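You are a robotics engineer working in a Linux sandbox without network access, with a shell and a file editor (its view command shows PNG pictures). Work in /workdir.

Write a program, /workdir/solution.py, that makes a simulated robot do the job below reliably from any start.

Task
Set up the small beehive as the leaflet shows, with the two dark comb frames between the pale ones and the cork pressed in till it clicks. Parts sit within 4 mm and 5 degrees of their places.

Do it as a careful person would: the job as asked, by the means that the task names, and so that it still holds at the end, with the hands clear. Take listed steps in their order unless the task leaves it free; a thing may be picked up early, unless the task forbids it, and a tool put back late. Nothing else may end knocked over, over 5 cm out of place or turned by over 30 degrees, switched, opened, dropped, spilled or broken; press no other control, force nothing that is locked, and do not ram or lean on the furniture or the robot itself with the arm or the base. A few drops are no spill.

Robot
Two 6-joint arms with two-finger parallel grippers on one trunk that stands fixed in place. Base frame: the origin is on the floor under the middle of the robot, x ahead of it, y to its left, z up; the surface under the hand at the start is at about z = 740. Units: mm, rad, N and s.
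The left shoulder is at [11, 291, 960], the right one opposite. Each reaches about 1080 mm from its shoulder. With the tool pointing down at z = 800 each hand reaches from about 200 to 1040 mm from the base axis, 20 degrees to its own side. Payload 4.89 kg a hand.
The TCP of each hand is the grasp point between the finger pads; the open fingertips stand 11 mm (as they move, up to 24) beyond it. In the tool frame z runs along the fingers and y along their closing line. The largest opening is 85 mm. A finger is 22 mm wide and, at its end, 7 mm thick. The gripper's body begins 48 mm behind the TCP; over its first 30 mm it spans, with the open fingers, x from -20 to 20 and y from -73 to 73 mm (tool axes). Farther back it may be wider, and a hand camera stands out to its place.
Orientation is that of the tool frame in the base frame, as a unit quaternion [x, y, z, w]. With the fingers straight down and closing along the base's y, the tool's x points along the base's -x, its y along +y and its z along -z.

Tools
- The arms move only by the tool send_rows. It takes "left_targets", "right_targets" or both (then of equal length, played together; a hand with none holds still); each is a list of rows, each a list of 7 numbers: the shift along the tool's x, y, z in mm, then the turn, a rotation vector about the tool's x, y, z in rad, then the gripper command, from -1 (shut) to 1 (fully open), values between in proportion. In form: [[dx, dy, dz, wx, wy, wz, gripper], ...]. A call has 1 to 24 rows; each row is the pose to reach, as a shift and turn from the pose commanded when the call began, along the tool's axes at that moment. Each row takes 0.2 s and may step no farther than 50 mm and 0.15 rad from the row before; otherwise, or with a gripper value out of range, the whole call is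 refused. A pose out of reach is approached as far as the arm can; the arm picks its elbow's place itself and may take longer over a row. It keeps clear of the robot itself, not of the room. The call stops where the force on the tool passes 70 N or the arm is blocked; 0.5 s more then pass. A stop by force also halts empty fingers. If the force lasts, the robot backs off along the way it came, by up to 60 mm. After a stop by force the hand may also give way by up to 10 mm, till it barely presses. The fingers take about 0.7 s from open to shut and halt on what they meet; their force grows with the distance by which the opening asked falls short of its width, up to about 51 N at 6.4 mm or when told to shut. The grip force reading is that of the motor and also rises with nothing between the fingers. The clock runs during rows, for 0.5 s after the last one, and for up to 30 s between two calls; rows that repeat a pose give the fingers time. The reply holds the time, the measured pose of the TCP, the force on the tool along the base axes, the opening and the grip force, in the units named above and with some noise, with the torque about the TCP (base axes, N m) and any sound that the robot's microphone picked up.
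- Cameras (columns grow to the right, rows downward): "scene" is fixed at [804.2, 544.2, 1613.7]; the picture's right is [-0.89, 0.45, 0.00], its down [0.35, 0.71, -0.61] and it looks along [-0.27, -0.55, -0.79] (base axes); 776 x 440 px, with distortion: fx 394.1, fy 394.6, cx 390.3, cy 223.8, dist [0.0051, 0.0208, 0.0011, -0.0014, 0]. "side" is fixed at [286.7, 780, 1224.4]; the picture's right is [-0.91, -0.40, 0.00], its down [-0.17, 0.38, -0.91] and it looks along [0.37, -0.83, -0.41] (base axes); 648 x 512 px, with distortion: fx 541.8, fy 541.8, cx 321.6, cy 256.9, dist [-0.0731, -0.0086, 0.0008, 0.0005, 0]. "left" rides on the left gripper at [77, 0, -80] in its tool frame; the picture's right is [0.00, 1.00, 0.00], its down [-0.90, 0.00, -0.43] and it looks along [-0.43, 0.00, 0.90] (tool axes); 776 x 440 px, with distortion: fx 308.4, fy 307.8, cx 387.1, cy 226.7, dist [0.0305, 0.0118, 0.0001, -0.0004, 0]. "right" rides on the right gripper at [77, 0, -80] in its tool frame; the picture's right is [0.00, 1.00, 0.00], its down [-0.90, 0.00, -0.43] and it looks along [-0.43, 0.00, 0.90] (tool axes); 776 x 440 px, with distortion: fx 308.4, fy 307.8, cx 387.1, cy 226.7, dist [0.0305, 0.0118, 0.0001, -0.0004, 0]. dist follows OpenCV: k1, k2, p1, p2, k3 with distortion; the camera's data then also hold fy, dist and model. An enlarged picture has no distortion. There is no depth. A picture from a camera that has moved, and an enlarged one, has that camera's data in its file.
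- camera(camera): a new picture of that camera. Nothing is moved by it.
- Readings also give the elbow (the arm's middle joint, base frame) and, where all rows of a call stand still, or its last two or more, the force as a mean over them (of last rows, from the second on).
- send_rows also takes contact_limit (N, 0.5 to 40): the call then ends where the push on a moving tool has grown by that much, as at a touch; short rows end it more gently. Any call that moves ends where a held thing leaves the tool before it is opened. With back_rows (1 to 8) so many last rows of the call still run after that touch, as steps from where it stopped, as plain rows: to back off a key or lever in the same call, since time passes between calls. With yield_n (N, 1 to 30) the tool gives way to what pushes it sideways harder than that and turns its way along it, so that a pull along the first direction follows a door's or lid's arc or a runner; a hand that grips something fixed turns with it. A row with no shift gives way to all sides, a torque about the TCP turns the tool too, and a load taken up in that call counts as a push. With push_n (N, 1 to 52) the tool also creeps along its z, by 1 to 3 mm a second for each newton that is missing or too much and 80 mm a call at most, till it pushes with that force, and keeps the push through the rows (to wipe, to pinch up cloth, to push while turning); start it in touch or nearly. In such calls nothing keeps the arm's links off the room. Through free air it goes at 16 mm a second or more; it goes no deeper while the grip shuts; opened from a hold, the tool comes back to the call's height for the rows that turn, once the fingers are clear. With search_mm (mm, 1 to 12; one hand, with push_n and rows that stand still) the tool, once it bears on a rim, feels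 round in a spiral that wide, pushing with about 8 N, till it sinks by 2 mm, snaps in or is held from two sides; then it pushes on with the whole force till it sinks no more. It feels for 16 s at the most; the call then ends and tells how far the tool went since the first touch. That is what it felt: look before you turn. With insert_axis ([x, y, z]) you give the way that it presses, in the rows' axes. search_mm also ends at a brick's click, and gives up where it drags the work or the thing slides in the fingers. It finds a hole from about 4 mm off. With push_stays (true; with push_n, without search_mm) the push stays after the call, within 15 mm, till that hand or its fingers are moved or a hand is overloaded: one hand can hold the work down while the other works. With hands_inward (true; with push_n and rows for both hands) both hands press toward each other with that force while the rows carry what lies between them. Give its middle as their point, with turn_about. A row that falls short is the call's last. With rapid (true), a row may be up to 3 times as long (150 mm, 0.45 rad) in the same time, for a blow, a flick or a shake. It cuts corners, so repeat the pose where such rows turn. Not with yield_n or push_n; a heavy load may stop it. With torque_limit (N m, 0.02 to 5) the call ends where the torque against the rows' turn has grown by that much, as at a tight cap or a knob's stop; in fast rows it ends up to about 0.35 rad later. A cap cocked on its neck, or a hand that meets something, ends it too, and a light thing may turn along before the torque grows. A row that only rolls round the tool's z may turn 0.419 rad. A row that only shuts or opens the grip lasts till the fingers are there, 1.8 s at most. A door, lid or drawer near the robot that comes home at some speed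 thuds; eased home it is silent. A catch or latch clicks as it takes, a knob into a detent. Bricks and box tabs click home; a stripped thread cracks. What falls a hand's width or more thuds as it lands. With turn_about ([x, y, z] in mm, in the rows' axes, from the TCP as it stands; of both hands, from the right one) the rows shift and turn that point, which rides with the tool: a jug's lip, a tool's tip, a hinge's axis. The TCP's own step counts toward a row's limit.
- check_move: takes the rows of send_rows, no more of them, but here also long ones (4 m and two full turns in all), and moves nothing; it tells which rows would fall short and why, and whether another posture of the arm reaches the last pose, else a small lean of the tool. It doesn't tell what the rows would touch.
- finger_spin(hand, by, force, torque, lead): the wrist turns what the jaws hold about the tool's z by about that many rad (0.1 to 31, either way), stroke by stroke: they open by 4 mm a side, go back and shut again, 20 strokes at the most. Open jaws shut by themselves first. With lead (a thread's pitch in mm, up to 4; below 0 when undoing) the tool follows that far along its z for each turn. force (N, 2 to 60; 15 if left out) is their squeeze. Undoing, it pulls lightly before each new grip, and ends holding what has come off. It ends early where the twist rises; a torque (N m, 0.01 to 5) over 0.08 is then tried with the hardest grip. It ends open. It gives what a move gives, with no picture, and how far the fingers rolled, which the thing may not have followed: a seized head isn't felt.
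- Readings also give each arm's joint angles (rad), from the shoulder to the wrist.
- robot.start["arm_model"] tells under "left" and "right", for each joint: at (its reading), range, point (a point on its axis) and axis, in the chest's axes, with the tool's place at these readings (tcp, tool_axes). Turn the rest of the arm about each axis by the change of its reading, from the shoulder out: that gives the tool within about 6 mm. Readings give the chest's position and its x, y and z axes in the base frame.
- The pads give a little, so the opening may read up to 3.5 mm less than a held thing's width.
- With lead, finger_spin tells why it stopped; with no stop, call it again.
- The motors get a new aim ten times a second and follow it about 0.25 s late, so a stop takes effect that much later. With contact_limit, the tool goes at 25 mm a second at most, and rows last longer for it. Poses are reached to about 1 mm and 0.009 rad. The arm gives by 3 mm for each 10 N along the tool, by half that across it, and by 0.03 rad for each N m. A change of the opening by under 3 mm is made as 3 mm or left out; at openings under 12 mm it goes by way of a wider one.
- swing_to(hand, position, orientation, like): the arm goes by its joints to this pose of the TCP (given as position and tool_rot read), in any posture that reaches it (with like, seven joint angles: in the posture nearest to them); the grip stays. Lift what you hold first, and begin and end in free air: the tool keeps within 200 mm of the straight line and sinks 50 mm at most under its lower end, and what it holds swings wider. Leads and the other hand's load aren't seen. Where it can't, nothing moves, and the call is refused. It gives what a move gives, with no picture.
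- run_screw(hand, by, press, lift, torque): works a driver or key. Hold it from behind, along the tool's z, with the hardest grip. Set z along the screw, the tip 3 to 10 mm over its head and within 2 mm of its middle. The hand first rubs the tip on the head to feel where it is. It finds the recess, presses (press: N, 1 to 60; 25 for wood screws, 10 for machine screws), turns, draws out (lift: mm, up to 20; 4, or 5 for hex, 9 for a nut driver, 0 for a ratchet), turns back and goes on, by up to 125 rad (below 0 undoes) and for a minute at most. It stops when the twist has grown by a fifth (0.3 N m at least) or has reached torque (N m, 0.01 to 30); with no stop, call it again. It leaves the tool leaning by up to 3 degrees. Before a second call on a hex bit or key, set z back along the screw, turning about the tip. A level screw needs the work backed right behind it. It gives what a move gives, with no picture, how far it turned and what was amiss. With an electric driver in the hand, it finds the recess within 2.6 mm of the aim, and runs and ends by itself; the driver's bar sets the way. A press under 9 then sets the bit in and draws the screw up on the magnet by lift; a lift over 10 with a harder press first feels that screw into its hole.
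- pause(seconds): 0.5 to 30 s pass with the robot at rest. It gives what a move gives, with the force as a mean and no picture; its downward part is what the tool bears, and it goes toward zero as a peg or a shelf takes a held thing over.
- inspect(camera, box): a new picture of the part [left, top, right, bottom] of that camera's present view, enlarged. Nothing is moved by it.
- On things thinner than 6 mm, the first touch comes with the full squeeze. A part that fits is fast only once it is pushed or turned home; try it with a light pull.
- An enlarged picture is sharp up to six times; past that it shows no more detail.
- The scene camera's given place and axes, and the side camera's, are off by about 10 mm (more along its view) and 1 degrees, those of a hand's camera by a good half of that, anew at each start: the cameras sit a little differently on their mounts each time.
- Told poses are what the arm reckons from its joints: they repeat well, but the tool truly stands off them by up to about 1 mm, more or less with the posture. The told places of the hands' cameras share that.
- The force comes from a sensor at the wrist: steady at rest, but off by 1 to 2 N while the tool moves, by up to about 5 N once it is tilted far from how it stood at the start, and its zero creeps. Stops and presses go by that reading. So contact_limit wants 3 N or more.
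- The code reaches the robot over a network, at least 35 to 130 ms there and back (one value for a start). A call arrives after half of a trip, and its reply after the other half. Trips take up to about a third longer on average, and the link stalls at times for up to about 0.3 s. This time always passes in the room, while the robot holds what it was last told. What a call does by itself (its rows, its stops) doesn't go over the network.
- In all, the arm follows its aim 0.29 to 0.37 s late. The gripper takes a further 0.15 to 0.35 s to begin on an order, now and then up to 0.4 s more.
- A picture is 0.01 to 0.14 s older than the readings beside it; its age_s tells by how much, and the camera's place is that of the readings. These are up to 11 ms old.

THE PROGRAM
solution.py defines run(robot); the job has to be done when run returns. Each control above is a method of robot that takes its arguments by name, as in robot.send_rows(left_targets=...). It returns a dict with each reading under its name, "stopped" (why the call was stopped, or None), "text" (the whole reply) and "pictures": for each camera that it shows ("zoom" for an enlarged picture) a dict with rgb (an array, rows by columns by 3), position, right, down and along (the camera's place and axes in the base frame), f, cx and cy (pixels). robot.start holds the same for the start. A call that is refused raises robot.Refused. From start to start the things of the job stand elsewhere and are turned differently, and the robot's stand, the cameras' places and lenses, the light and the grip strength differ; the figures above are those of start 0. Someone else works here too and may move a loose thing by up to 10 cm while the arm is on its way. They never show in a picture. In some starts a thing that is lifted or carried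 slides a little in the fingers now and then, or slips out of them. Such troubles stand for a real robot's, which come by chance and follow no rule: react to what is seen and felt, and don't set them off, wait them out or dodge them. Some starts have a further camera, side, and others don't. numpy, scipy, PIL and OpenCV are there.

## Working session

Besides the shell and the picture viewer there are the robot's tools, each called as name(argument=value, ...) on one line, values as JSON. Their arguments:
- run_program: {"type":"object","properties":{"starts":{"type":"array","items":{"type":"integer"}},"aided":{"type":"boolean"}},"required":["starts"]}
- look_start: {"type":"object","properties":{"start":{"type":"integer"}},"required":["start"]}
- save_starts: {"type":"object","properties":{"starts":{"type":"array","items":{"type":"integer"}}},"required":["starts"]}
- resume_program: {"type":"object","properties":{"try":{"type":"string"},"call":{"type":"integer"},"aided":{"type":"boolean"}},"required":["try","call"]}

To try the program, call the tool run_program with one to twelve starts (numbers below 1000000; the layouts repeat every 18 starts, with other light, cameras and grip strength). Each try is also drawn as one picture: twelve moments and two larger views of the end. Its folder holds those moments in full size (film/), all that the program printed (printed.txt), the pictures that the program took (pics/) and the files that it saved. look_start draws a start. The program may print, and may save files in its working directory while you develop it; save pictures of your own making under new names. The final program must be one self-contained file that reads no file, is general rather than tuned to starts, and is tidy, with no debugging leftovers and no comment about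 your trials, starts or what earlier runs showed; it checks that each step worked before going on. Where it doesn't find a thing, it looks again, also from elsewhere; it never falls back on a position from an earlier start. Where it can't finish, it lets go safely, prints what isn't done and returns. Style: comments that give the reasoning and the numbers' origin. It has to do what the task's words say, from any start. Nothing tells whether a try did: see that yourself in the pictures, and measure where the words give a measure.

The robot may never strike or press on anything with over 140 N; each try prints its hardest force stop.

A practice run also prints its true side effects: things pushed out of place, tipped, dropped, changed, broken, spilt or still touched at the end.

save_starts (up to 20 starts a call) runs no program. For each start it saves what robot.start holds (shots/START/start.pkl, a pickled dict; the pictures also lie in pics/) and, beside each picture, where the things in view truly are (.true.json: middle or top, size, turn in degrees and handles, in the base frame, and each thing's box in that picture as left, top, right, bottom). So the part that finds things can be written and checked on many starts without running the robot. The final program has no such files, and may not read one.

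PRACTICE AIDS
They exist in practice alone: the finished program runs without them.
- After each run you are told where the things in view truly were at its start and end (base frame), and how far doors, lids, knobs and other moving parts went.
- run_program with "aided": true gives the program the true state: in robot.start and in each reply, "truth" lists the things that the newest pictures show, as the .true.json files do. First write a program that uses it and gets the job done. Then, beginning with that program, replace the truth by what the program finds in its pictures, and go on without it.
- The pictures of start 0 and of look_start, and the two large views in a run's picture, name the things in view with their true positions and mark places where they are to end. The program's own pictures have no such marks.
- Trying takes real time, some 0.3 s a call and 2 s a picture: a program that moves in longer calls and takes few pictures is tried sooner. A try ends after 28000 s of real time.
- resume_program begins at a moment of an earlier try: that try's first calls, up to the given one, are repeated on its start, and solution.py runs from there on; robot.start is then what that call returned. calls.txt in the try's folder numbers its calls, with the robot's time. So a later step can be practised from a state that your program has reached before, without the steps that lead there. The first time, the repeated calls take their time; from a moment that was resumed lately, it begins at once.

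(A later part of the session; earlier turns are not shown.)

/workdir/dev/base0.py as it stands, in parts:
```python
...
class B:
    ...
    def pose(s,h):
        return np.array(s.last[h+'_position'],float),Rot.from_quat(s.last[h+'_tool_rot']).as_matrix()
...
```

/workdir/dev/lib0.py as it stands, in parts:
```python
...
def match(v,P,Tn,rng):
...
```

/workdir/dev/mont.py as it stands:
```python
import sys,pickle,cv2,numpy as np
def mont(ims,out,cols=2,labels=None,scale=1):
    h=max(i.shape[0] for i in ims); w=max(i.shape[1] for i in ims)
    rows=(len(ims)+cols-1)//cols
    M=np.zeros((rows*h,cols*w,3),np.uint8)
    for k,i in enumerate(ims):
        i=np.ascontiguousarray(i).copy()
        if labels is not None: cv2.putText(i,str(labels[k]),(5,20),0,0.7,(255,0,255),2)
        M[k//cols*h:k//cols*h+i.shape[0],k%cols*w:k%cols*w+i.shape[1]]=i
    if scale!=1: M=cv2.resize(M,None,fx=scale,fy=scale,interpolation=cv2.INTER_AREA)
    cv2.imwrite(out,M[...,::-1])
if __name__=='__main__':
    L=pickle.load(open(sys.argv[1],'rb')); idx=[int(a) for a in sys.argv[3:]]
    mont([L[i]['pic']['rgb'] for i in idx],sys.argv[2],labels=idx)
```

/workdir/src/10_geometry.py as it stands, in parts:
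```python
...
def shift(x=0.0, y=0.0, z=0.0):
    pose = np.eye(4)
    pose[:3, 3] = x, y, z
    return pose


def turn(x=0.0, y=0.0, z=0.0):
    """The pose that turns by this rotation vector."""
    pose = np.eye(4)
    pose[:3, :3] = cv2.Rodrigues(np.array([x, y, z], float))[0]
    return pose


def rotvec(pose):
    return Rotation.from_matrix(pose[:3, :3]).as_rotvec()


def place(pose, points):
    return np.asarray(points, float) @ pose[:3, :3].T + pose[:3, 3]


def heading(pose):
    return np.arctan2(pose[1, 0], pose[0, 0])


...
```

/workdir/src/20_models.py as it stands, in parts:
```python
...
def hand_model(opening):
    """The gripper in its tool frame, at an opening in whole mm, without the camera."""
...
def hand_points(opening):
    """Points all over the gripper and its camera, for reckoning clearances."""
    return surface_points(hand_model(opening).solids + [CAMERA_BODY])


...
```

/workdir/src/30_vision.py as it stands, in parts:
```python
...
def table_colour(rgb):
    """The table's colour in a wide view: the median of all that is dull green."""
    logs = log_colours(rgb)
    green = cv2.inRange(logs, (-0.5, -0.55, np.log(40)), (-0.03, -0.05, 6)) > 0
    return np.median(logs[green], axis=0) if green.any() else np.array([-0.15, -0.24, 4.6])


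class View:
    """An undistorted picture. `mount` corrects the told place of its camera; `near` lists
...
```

View /workdir/pics/a.png

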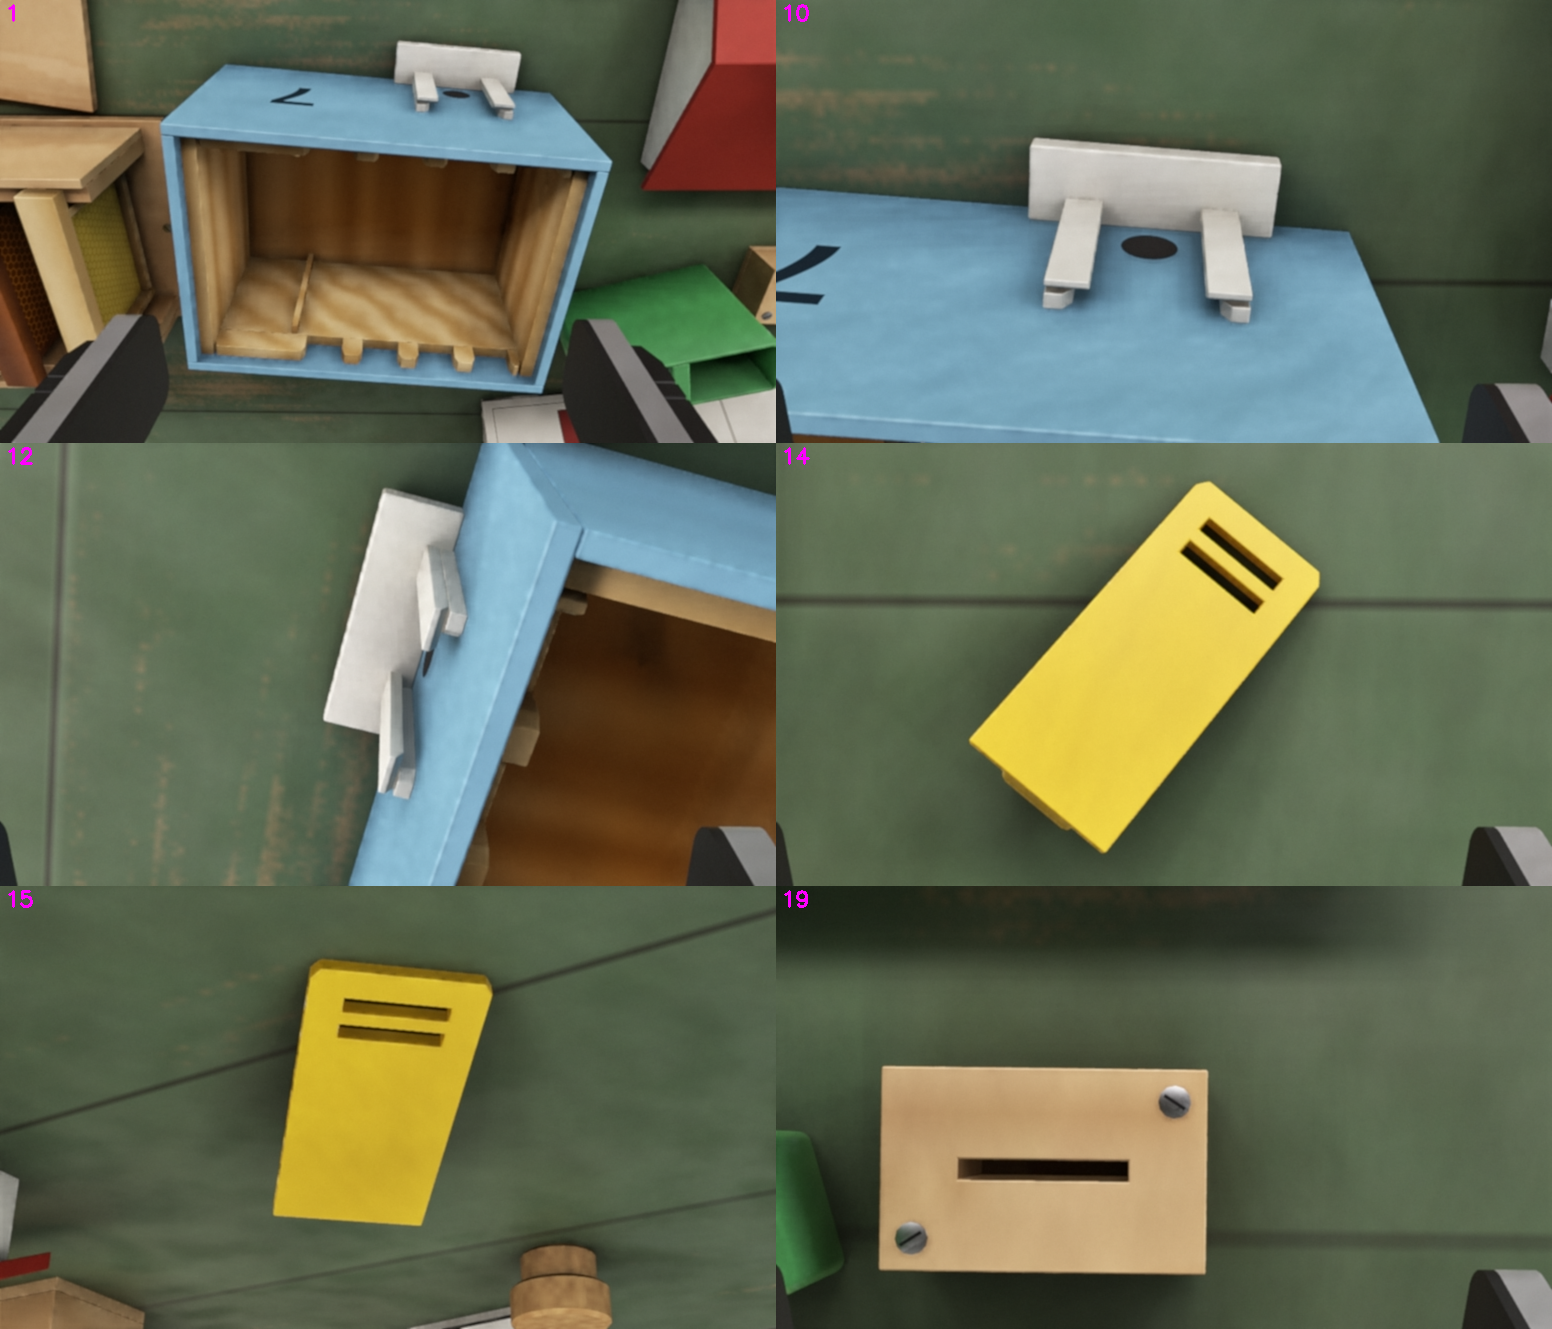

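```bash
cd /workdir; cat > src/40_motion.py <<'EOF'
# ---------------------------------------------------------------------------
# The arms.
# ---------------------------------------------------------------------------

DOWN = turn(y=np.pi)
MIRROR = np.diag([1.0, -1.0, 1.0, 1.0])
# From robot.start['arm_model'], for the left arm; the right one is its mirror image.
SHOULDER = np.array([60.0, 420.0, 0.0])
UPPER_ARM, FOREARM, WRIST_ASIDE, WRIST_LINK, WRIST_TO_TCP = 425.0, 392.0, 134.0, 100.0, 242.0
ROLL_RANGE, ELBOW_RANGE, WRIST_RADIUS = 3.054, 2.862, 62.0
FULLY_OPEN = 85.0


class Setback(Exception):
    """A step went otherwise than planned; it is begun again from a fresh look."""


def upright(x, y, z, yaw):
    """The pose of a tool that points down; at yaw 0 its camera looks away from the robot."""
    return shift(x, y, z) @ turn(z=yaw) @ DOWN


def lean_and_yaw(pose):
    """A tool's orientation as a yaw about the vertical, followed by a lean (rotation vector)."""
    axis = np.cross(-UP, pose[:3, 2])
    lean = axis / (norm(axis) + 1e-12) * np.arctan2(norm(axis), -pose[2, 2])
    return lean, heading(turn(*-lean) @ pose @ DOWN)


def nearest_angle(angle, to):
    return to + (angle - to + np.pi) % (2 * np.pi) - np.pi


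class Posture:
    """The elbow-up posture that reaches a pose.

    `spare` is the least angle left to a joint's end or a singularity (below 0: out of reach),
    `yaw` the tool's yaw as the wrist has to wind to it, `wrist` the centres of its housings.
    """

    def __init__(self, arm, pose):
        flip = MIRROR if arm.sign < 0 else np.eye(4)
        tool = flip @ inv(arm.chest) @ pose @ flip
        x, z = tool[:3, 0], tool[:3, 2]
        centre = tool[:3, 3] - WRIST_TO_TCP * z - SHOULDER
        pan = np.arctan2(centre[1], centre[0]) + np.arcsin(min(1, WRIST_ASIDE / norm(centre[:2])))
        normal = np.array([-np.sin(pan), np.cos(pan), 0])
        link = np.cross(z, normal)
        off_singular = np.arcsin(min(1, norm(link)))
        link /= norm(link)
        joints = np.array([centre, centre - WRIST_LINK * link,
                           centre - WRIST_LINK * link + WRIST_ASIDE * normal])
        bend = (norm(joints[2]) ** 2 - UPPER_ARM ** 2 - FOREARM ** 2) / (2 * UPPER_ARM * FOREARM)
        elbow = np.arccos(bend) if abs(bend) < 1 else 1 - abs(bend)
        self.roll = np.arctan2(np.cross(link, x) @ z, -link @ x)
        self.spare = min(elbow - 0.1, ELBOW_RANGE - 0.3 - elbow, off_singular - 0.2,
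                         ROLL_RANGE - abs(self.roll))
        self.yaw = nearest_angle(lean_and_yaw(pose)[1], arm.sign * (self.roll + pan))
        self.wrist = place(arm.chest @ flip, joints + SHOULDER)


class Line:
    """A straight move of the TCP. A wound one turns the way round that the wrist can follow."""

    def __init__(self, arm, start, end, wound=False):
        (lean0, yaw0), (lean1, yaw1) = lean_and_yaw(start), lean_and_yaw(end)
        if wound:
            yaw0, yaw1 = Posture(arm, start).yaw, Posture(arm, end).yaw
        else:
            yaw1 = nearest_angle(yaw1, yaw0)
        self.start = np.r_[start[:3, 3], lean0, yaw0]
        self.change = np.r_[end[:3, 3], lean1, yaw1] - self.start
        # A row may go 50 mm and 0.15 rad.
        angle = norm(self.change[3:6]) + abs(self.change[6])
        self.rows = max(norm(self.change[:3]) / 48, angle / 0.14)

    def at(self, share):
        v = self.start + share * self.change
        return shift(*v[:3]) @ turn(*v[3:6]) @ turn(z=v[6]) @ DOWN


class Arm:
    """One arm with its gripper and camera, and its latest readings."""

    def __init__(self, robot, side):
        self.robot, self.side, self.sign = robot, side, 1 if side == 'left' else -1
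        self.chest = shift(*robot.start['chest position'])
        self.chest[:3, :3] = np.array(robot.start['chest axes']).T
        self.read(robot.start)
        self.opening = FULLY_OPEN
        self.mount, self.table = np.eye(4), None
        self.held, self.grasp = None, None

    def read(self, reply):
        self.pose = shift(*reply[self.side + '_position'])
        self.pose[:3, :3] = Rotation.from_quat(reply[self.side + '_tool_rot']).as_matrix()
        self.width = reply[self.side + '_gripper_width']
        self.force = np.array(reply[self.side + '_ft_force'])
        self.torque = np.array(reply[self.side + '_ft_torque'])

    def send(self, poses, **options):
        """One call. Its rows count from the measured pose, which takes out the arm's sag."""
        back, grip = inv(self.pose), 2 * self.opening / FULLY_OPEN - 1
        rows = [[float(v) for v in (*(back @ p)[:3, 3], *rotvec(back @ p), grip)] for p in poses]
        reply = self.robot.send_rows(**{self.side + '_targets': rows}, **options)
        self.read(reply)
        if self.held:
            self.held.pose = self.pose @ self.grasp
        return reply

    def move(self, end, wound=False):
        """A straight move through free air, eased in and out so that a held part isn't jerked."""
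        line = Line(self, self.pose, end, wound)
        calls = int(line.rows // 20) + 1
        for call in range(calls):
            steps = np.r_[0.4, np.ones(max(0, int(np.ceil(line.rows / calls - 1.1)))), 0.5, 0.2, 0]
            reply = self.send([line.at((call + s) / calls) for s in steps.cumsum() / steps.sum()])
            if reply['stopped']:
                raise Setback(f'the {self.side} arm was stopped: {reply["stopped"]}')
        if gap(self.pose, end)[0] > 8:
            raise Setback(f'the {self.side} arm fell short')

    def feel(self, end, careful=np.inf, limit=5):
        """Move on until something is touched; tells whether that happened.

        A stop takes effect 0.3 s late, so the first and last `careful` mm go in rows of 1.5 mm,
        which keeps the overshoot to about 7 N.
        """
        line = Line(self, self.pose, end)
        length, marks = max(norm(line.change[:3]), 0.1), [0]
        while marks[-1] < length:
            free = marks[-1] >= careful and length - marks[-1] > careful + 4
            marks.append(min(length, marks[-1] + (5 if free else 1.5)))
        for first in range(1, len(marks), 24):
            poses = [line.at(mark / length) for mark in marks[first:first + 24]]
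            if self.send(poses, contact_limit=limit)['stopped']:
                return True
        return False

    def grip(self, opening):
        """Set the fingers and wait for them; they take up to 0.75 s to begin."""
        self.opening = float(np.clip(opening, 0, FULLY_OPEN))
        self.send([self.pose] * 4)

    def look(self):
        """A fresh picture; `inspect` gives it without distortion."""
        rows, columns = self.robot.start['pictures'][self.side]['rgb'].shape[:2]
        reply = self.robot.inspect(camera=self.side, box=[0, 0, columns, rows])
        picture = reply['pictures']['zoom']
        if self.table is None:
            self.table = table_colour(picture['rgb'])
        return View(picture, self.mount, self.table, [(hand_model(round(self.width)), self.pose)])
EOF
cat > /tmp/t.py <<'EOF'
exec(open('dev/lib.py').read())
class R: pass
for s in range(18):
    r=R(); r.start=pickle.load(open(f'shots/{s}/start.pkl','rb'))
    for h in('left','right'):
        a=Arm(r,h); p=Posture(a,a.pose)
        print(s,h,a.pose[:3,3],round(p.roll,3),r.start[h+'_joint angles'][6],round(p.spare,2),round(p.yaw,2),a.chest[:3,3],r.start['pictures'][h]['rgb'].shape,round(r.start['pictures'][h]['f']),list(r.start['pictures']))
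import re
print(r.start['pictures']['left']['right'])
for l in open('runs/004_start8/printed.txt'):
    print(l[:150].rstrip())
    break
L=pickle.load(open('runs/004_start8/log.pkl','rb'))
r.start=pickle.load(open(f'shots/8/start.pkl','rb'))
for l in open('runs/004_start8/printed.txt'):
    m=re.match(r'(\d+) .*\[([-\d., ]+)\] \(',l)
    if m:
        i=int(m[1]); q=eval(m[2]); T=shift(*L[i]['pose'][0]); T[:3,:3]=L[i]['pose'][1]
        p=Posture(Arm(r,L[i]['hand']),T); print(i,round(p.roll,3),q[6],round(p.spare,2),q[3],q[5],round(p.yaw/DEG))
print(len(hand_points(40)))
EOF
python3 /tmp/t.py
```

```text
0 left [ 552.8   90.9 1090.3] 0.361 0.36 1.09 0.0 [  0.1   0.1 959.9] (440, 776, 3) 308 ['scene', 'right', 'left', 'side']
0 right [ 636.1 -326.2 1126.3] -0.07 -0.07 1.15 0.0 [  0.1   0.1 959.9] (440, 776, 3) 308 ['scene', 'right', 'left', 'side']
1 left [ 537.1  159.1 1104.7] 0.252 0.251 0.98 0.0 [  0.1  -0.1 960.1] (440, 776, 3) 308 ['scene', 'right', 'left', 'side']
1 right [ 710.5 -361.1 1024.1] -0.115 -0.115 1.14 0.0 [  0.1  -0.1 960.1] (440, 776, 3) 308 ['scene', 'right', 'left', 'side']
2 left [ 613.9  303.9 1076.1] -0.034 -0.033 0.98 -0.0 [  0.   0. 960.] (440, 776, 3) 308 ['scene', 'right', 'left', 'side']
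2 right [ 501.1 -250.8 1099.1] 0.081 0.08 0.8 -0.0 [  0.   0. 960.] (440, 776, 3) 308 ['scene', 'right', 'left', 'side']
3 left [ 583.6  263.1 1018.9] 0.043 0.044 0.81 0.0 [  0.   -0.2 960. ] (440, 776, 3) 308 ['scene', 'right', 'left', 'side']
3 right [ 539.1 -268.4 1041.2] 0.039 0.037 0.74 -0.0 [  0.   -0.2 960. ] (440, 776, 3) 308 ['scene', 'right', 'left', 'side']
4 left [ 530.   345.9 1020.4] -0.13 -0.129 0.64 0.0 [ -0.2   0.1 959.9] (440, 776, 3) 308 ['scene', 'right', 'left', 'side']
4 right [ 657.5 -248.1 1039.8] 0.058 0.059 1.07 0.01 [ -0.2   0.1 959.9] (440, 776, 3) 308 ['scene', 'right', 'left', 'side']
5 left [ 555.2   73.2 1044.4] 0.385 0.386 1.03 -0.0 [  0.   -0.2 959.8] (440, 776, 3) 308 ['scene', 'right', 'left', 'side']
5 right [ 552.6 -400.8 1100.4] -0.236 -0.236 0.85 0.0 [  0.   -0.2 959.8] (440, 776, 3) 308 ['scene', 'right', 'left', 'side']
6 left [ 541.1  147.1 1050.8] 0.271 0.272 0.89 0.0 [ -0.2  -0.2 960. ] (440, 776, 3) 308 ['scene', 'right', 'left', 'side']
6 right [ 626.1 -236.6 1087.7] 0.086 0.087 1.09 0.0 [ -0.2  -0.2 960. ] (440, 776, 3) 308 ['scene', 'right', 'left', 'side']
7 left [ 586.7  214.9 1070.5] 0.131 0.131 0.96 0.0 [  0.1  -0.1 960. ] (440, 776, 3) 308 ['scene', 'right', 'left', 'side']
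7 right [ 546.5 -237.9 1122.1] 0.097 0.098 0.96 0.0 [  0.1  -0.1 960. ] (440, 776, 3) 308 ['scene', 'right', 'left', 'side']
8 left [ 630.1  259.2 1127.5] 0.046 0.045 1.17 0.0 [ -0.   -0.2 960. ] (440, 776, 3) 308 ['scene', 'right', 'left', 'side']
8 right [ 689.6 -303.8 1054.6] -0.026 -0.028 1.16 0.0 [ -0.   -0.2 960. ] (440, 776, 3) 308 ['scene', 'right', 'left', 'side']
9 left [ 552.    96.5 1083.2] 0.352 0.351 1.06 0.0 [  0.    0.  959.9] (440, 776, 3) 308 ['scene', 'right', 'left', 'side']
9 right [ 606.9 -455.9 1103. ] -0.308 -0.309 0.99 -0.0 [  0.    0.  959.9] (440, 776, 3) 308 ['scene', 'right', 'left', 'side']
10 left [ 543.3  292.5 1036.3] -0.012 -0.012 0.73 0.0 [  0.   -0.1 960. ] (440, 776, 3) 308 ['scene', 'right', 'left', 'side']
10 right [ 598.6 -249.  1120.3] 0.068 0.068 1.08 0.0 [  0.   -0.1 960. ] (440, 776, 3) 308 ['scene', 'right', 'left', 'side']
11 left [ 552.2   97.4 1069.4] 0.351 0.349 1.03 0.0 [ -0.    0.1 960.1] (440, 776, 3) 308 ['scene', 'right', 'left', 'side']
11 right [ 581.  -481.  1033.3] -0.373 -0.374 0.78 -0.0 [ -0.    0.1 960.1] (440, 776, 3) 308 ['scene', 'right', 'left', 'side']
12 left [ 577.7  236.8 1063.2] 0.093 0.094 0.91 0.0 [  0.1  -0.  960. ] (440, 776, 3) 308 ['scene', 'right', 'left', 'side']
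12 right [ 698.8 -370.2 1055.5] -0.132 -0.133 1.16 0.0 [  0.1  -0.  960. ] (440, 776, 3) 308 ['scene', 'right', 'left', 'side']
13 left [ 598.1  135.4 1100.5] 0.266 0.265 1.16 0.0 [  0.1  -0.  960. ] (440, 776, 3) 308 ['scene', 'right', 'left', 'side']
13 right [ 551.3 -286.7 1050.2] -0.002 -0.002 0.78 0.0 [  0.1  -0.  960. ] (440, 776, 3) 308 ['scene', 'right', 'left', 'side']
14 left [ 606.6  192.6 1067.3] 0.166 0.166 1.04 0.0 [ -0.1   0.1 959.9] (440, 776, 3) 308 ['scene', 'right', 'left', 'side']
14 right [ 648.4 -288.8 1107.3] -0.005 -0.005 1.16 0.0 [ -0.1   0.1 959.9] (440, 776, 3) 308 ['scene', 'right', 'left', 'side']
15 left [ 535.2  165.8 1056.3] 0.24 0.241 0.87 0.0 [  0.1  -0.1 960. ] (440, 776, 3) 308 ['scene', 'right', 'left', 'side']
15 right [ 639.  -346.9 1112. ] -0.106 -0.106 1.11 0.0 [  0.1  -0.1 960. ] (440, 776, 3) 308 ['scene', 'right', 'left', 'side']
16 left [ 631.3  172.9 1027. ] 0.191 0.192 1.05 0.0 [  0.    0.1 959.8] (440, 776, 3) 308 ['scene', 'right', 'left', 'side']
16 right [ 514.  -312.9 1032.3] -0.06 -0.061 0.64 0.0 [  0.    0.1 959.8] (440, 776, 3) 308 ['scene', 'right', 'left', 'side']
17 left [ 548.   122.6 1046.4] 0.314 0.314 0.93 0.0 [  0.1   0.1 960. ] (440, 776, 3) 308 ['scene', 'right', 'left', 'side']
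17 right [ 478.  -359.  1110.8] -0.177 -0.178 0.72 0.0 [  0.1   0.1 960. ] (440, 776, 3) 308 ['scene', 'right', 'left', 'side']
[-0.  1. -0.]
time: 1.3
0 0.523 0.522 1.22 1.344 1.611 0
1 0.523 0.522 1.22 1.344 1.611 0
2 1.758 1.759 0.81 0.908 1.566 70
3 1.758 1.759 0.81 0.908 1.566 70
4 -0.826 -0.827 1.11 1.208 1.58 -70
5 -0.826 -0.827 1.11 1.208 1.58 -70
6 2.918 2.918 0.14 0.672 1.573 140
7 2.918 2.918 0.14 0.672 1.573 140
8 -2.02 -2.021 0.88 0.979 1.655 -140
9 -2.02 -2.021 0.88 0.979 1.655 -140
10 0.457 0.457 0.94 1.625 1.566 0
11 1.011 1.011 0.68 1.876 1.941 20
12 -0.997 -0.998 0.95 1.616 1.578 -80
13 0.557 0.559 1.11 1.45 1.66 20
14 -0.314 -0.314 1.21 1.314 1.716 0
15 -1.579 -1.581 0.18 2.386 0.88 -30
16 0.589 0.59 0.08 2.48 2.004 45
17 -0.419 -0.419 0.44 2.117 1.344 0
18 0.157 0.157 0.46 0.56 1.497 30
19 -0.055 -0.056 0.76 0.862 1.593 0
20 -1.259 -1.258 0.88 1.686 1.412 -60
21 0.002 0.002 1.21 1.351 1.571 0
22 -1.882 -1.883 0.46 2.103 1.162 -70
23 -0.002 -0.002 0.65 0.745 1.571 0
24 -0.002 -0.002 0.65 0.745 1.571 0
25 -1.577 -1.576 0.87 1.689 1.23 70
26 -1.577 -1.576 0.87 1.689 1.23 70
27 -0.003 -0.005 0.76 1.806 1.573 0
28 -0.003 -0.005 0.76 1.806 1.573 0
29 -0.042 -0.044 0.94 1.618 1.588 0
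30 -0.042 -0.044 0.94 1.618 1.588 0
31 -1.53 -1.531 0.2 2.363 1.229 60
32 -1.53 -1.531 0.2 2.363 1.229 60
33 1.809 1.81 0.64 1.923 1.56 -100
34 1.809 1.81 0.64 1.923 1.56 -100
660
```

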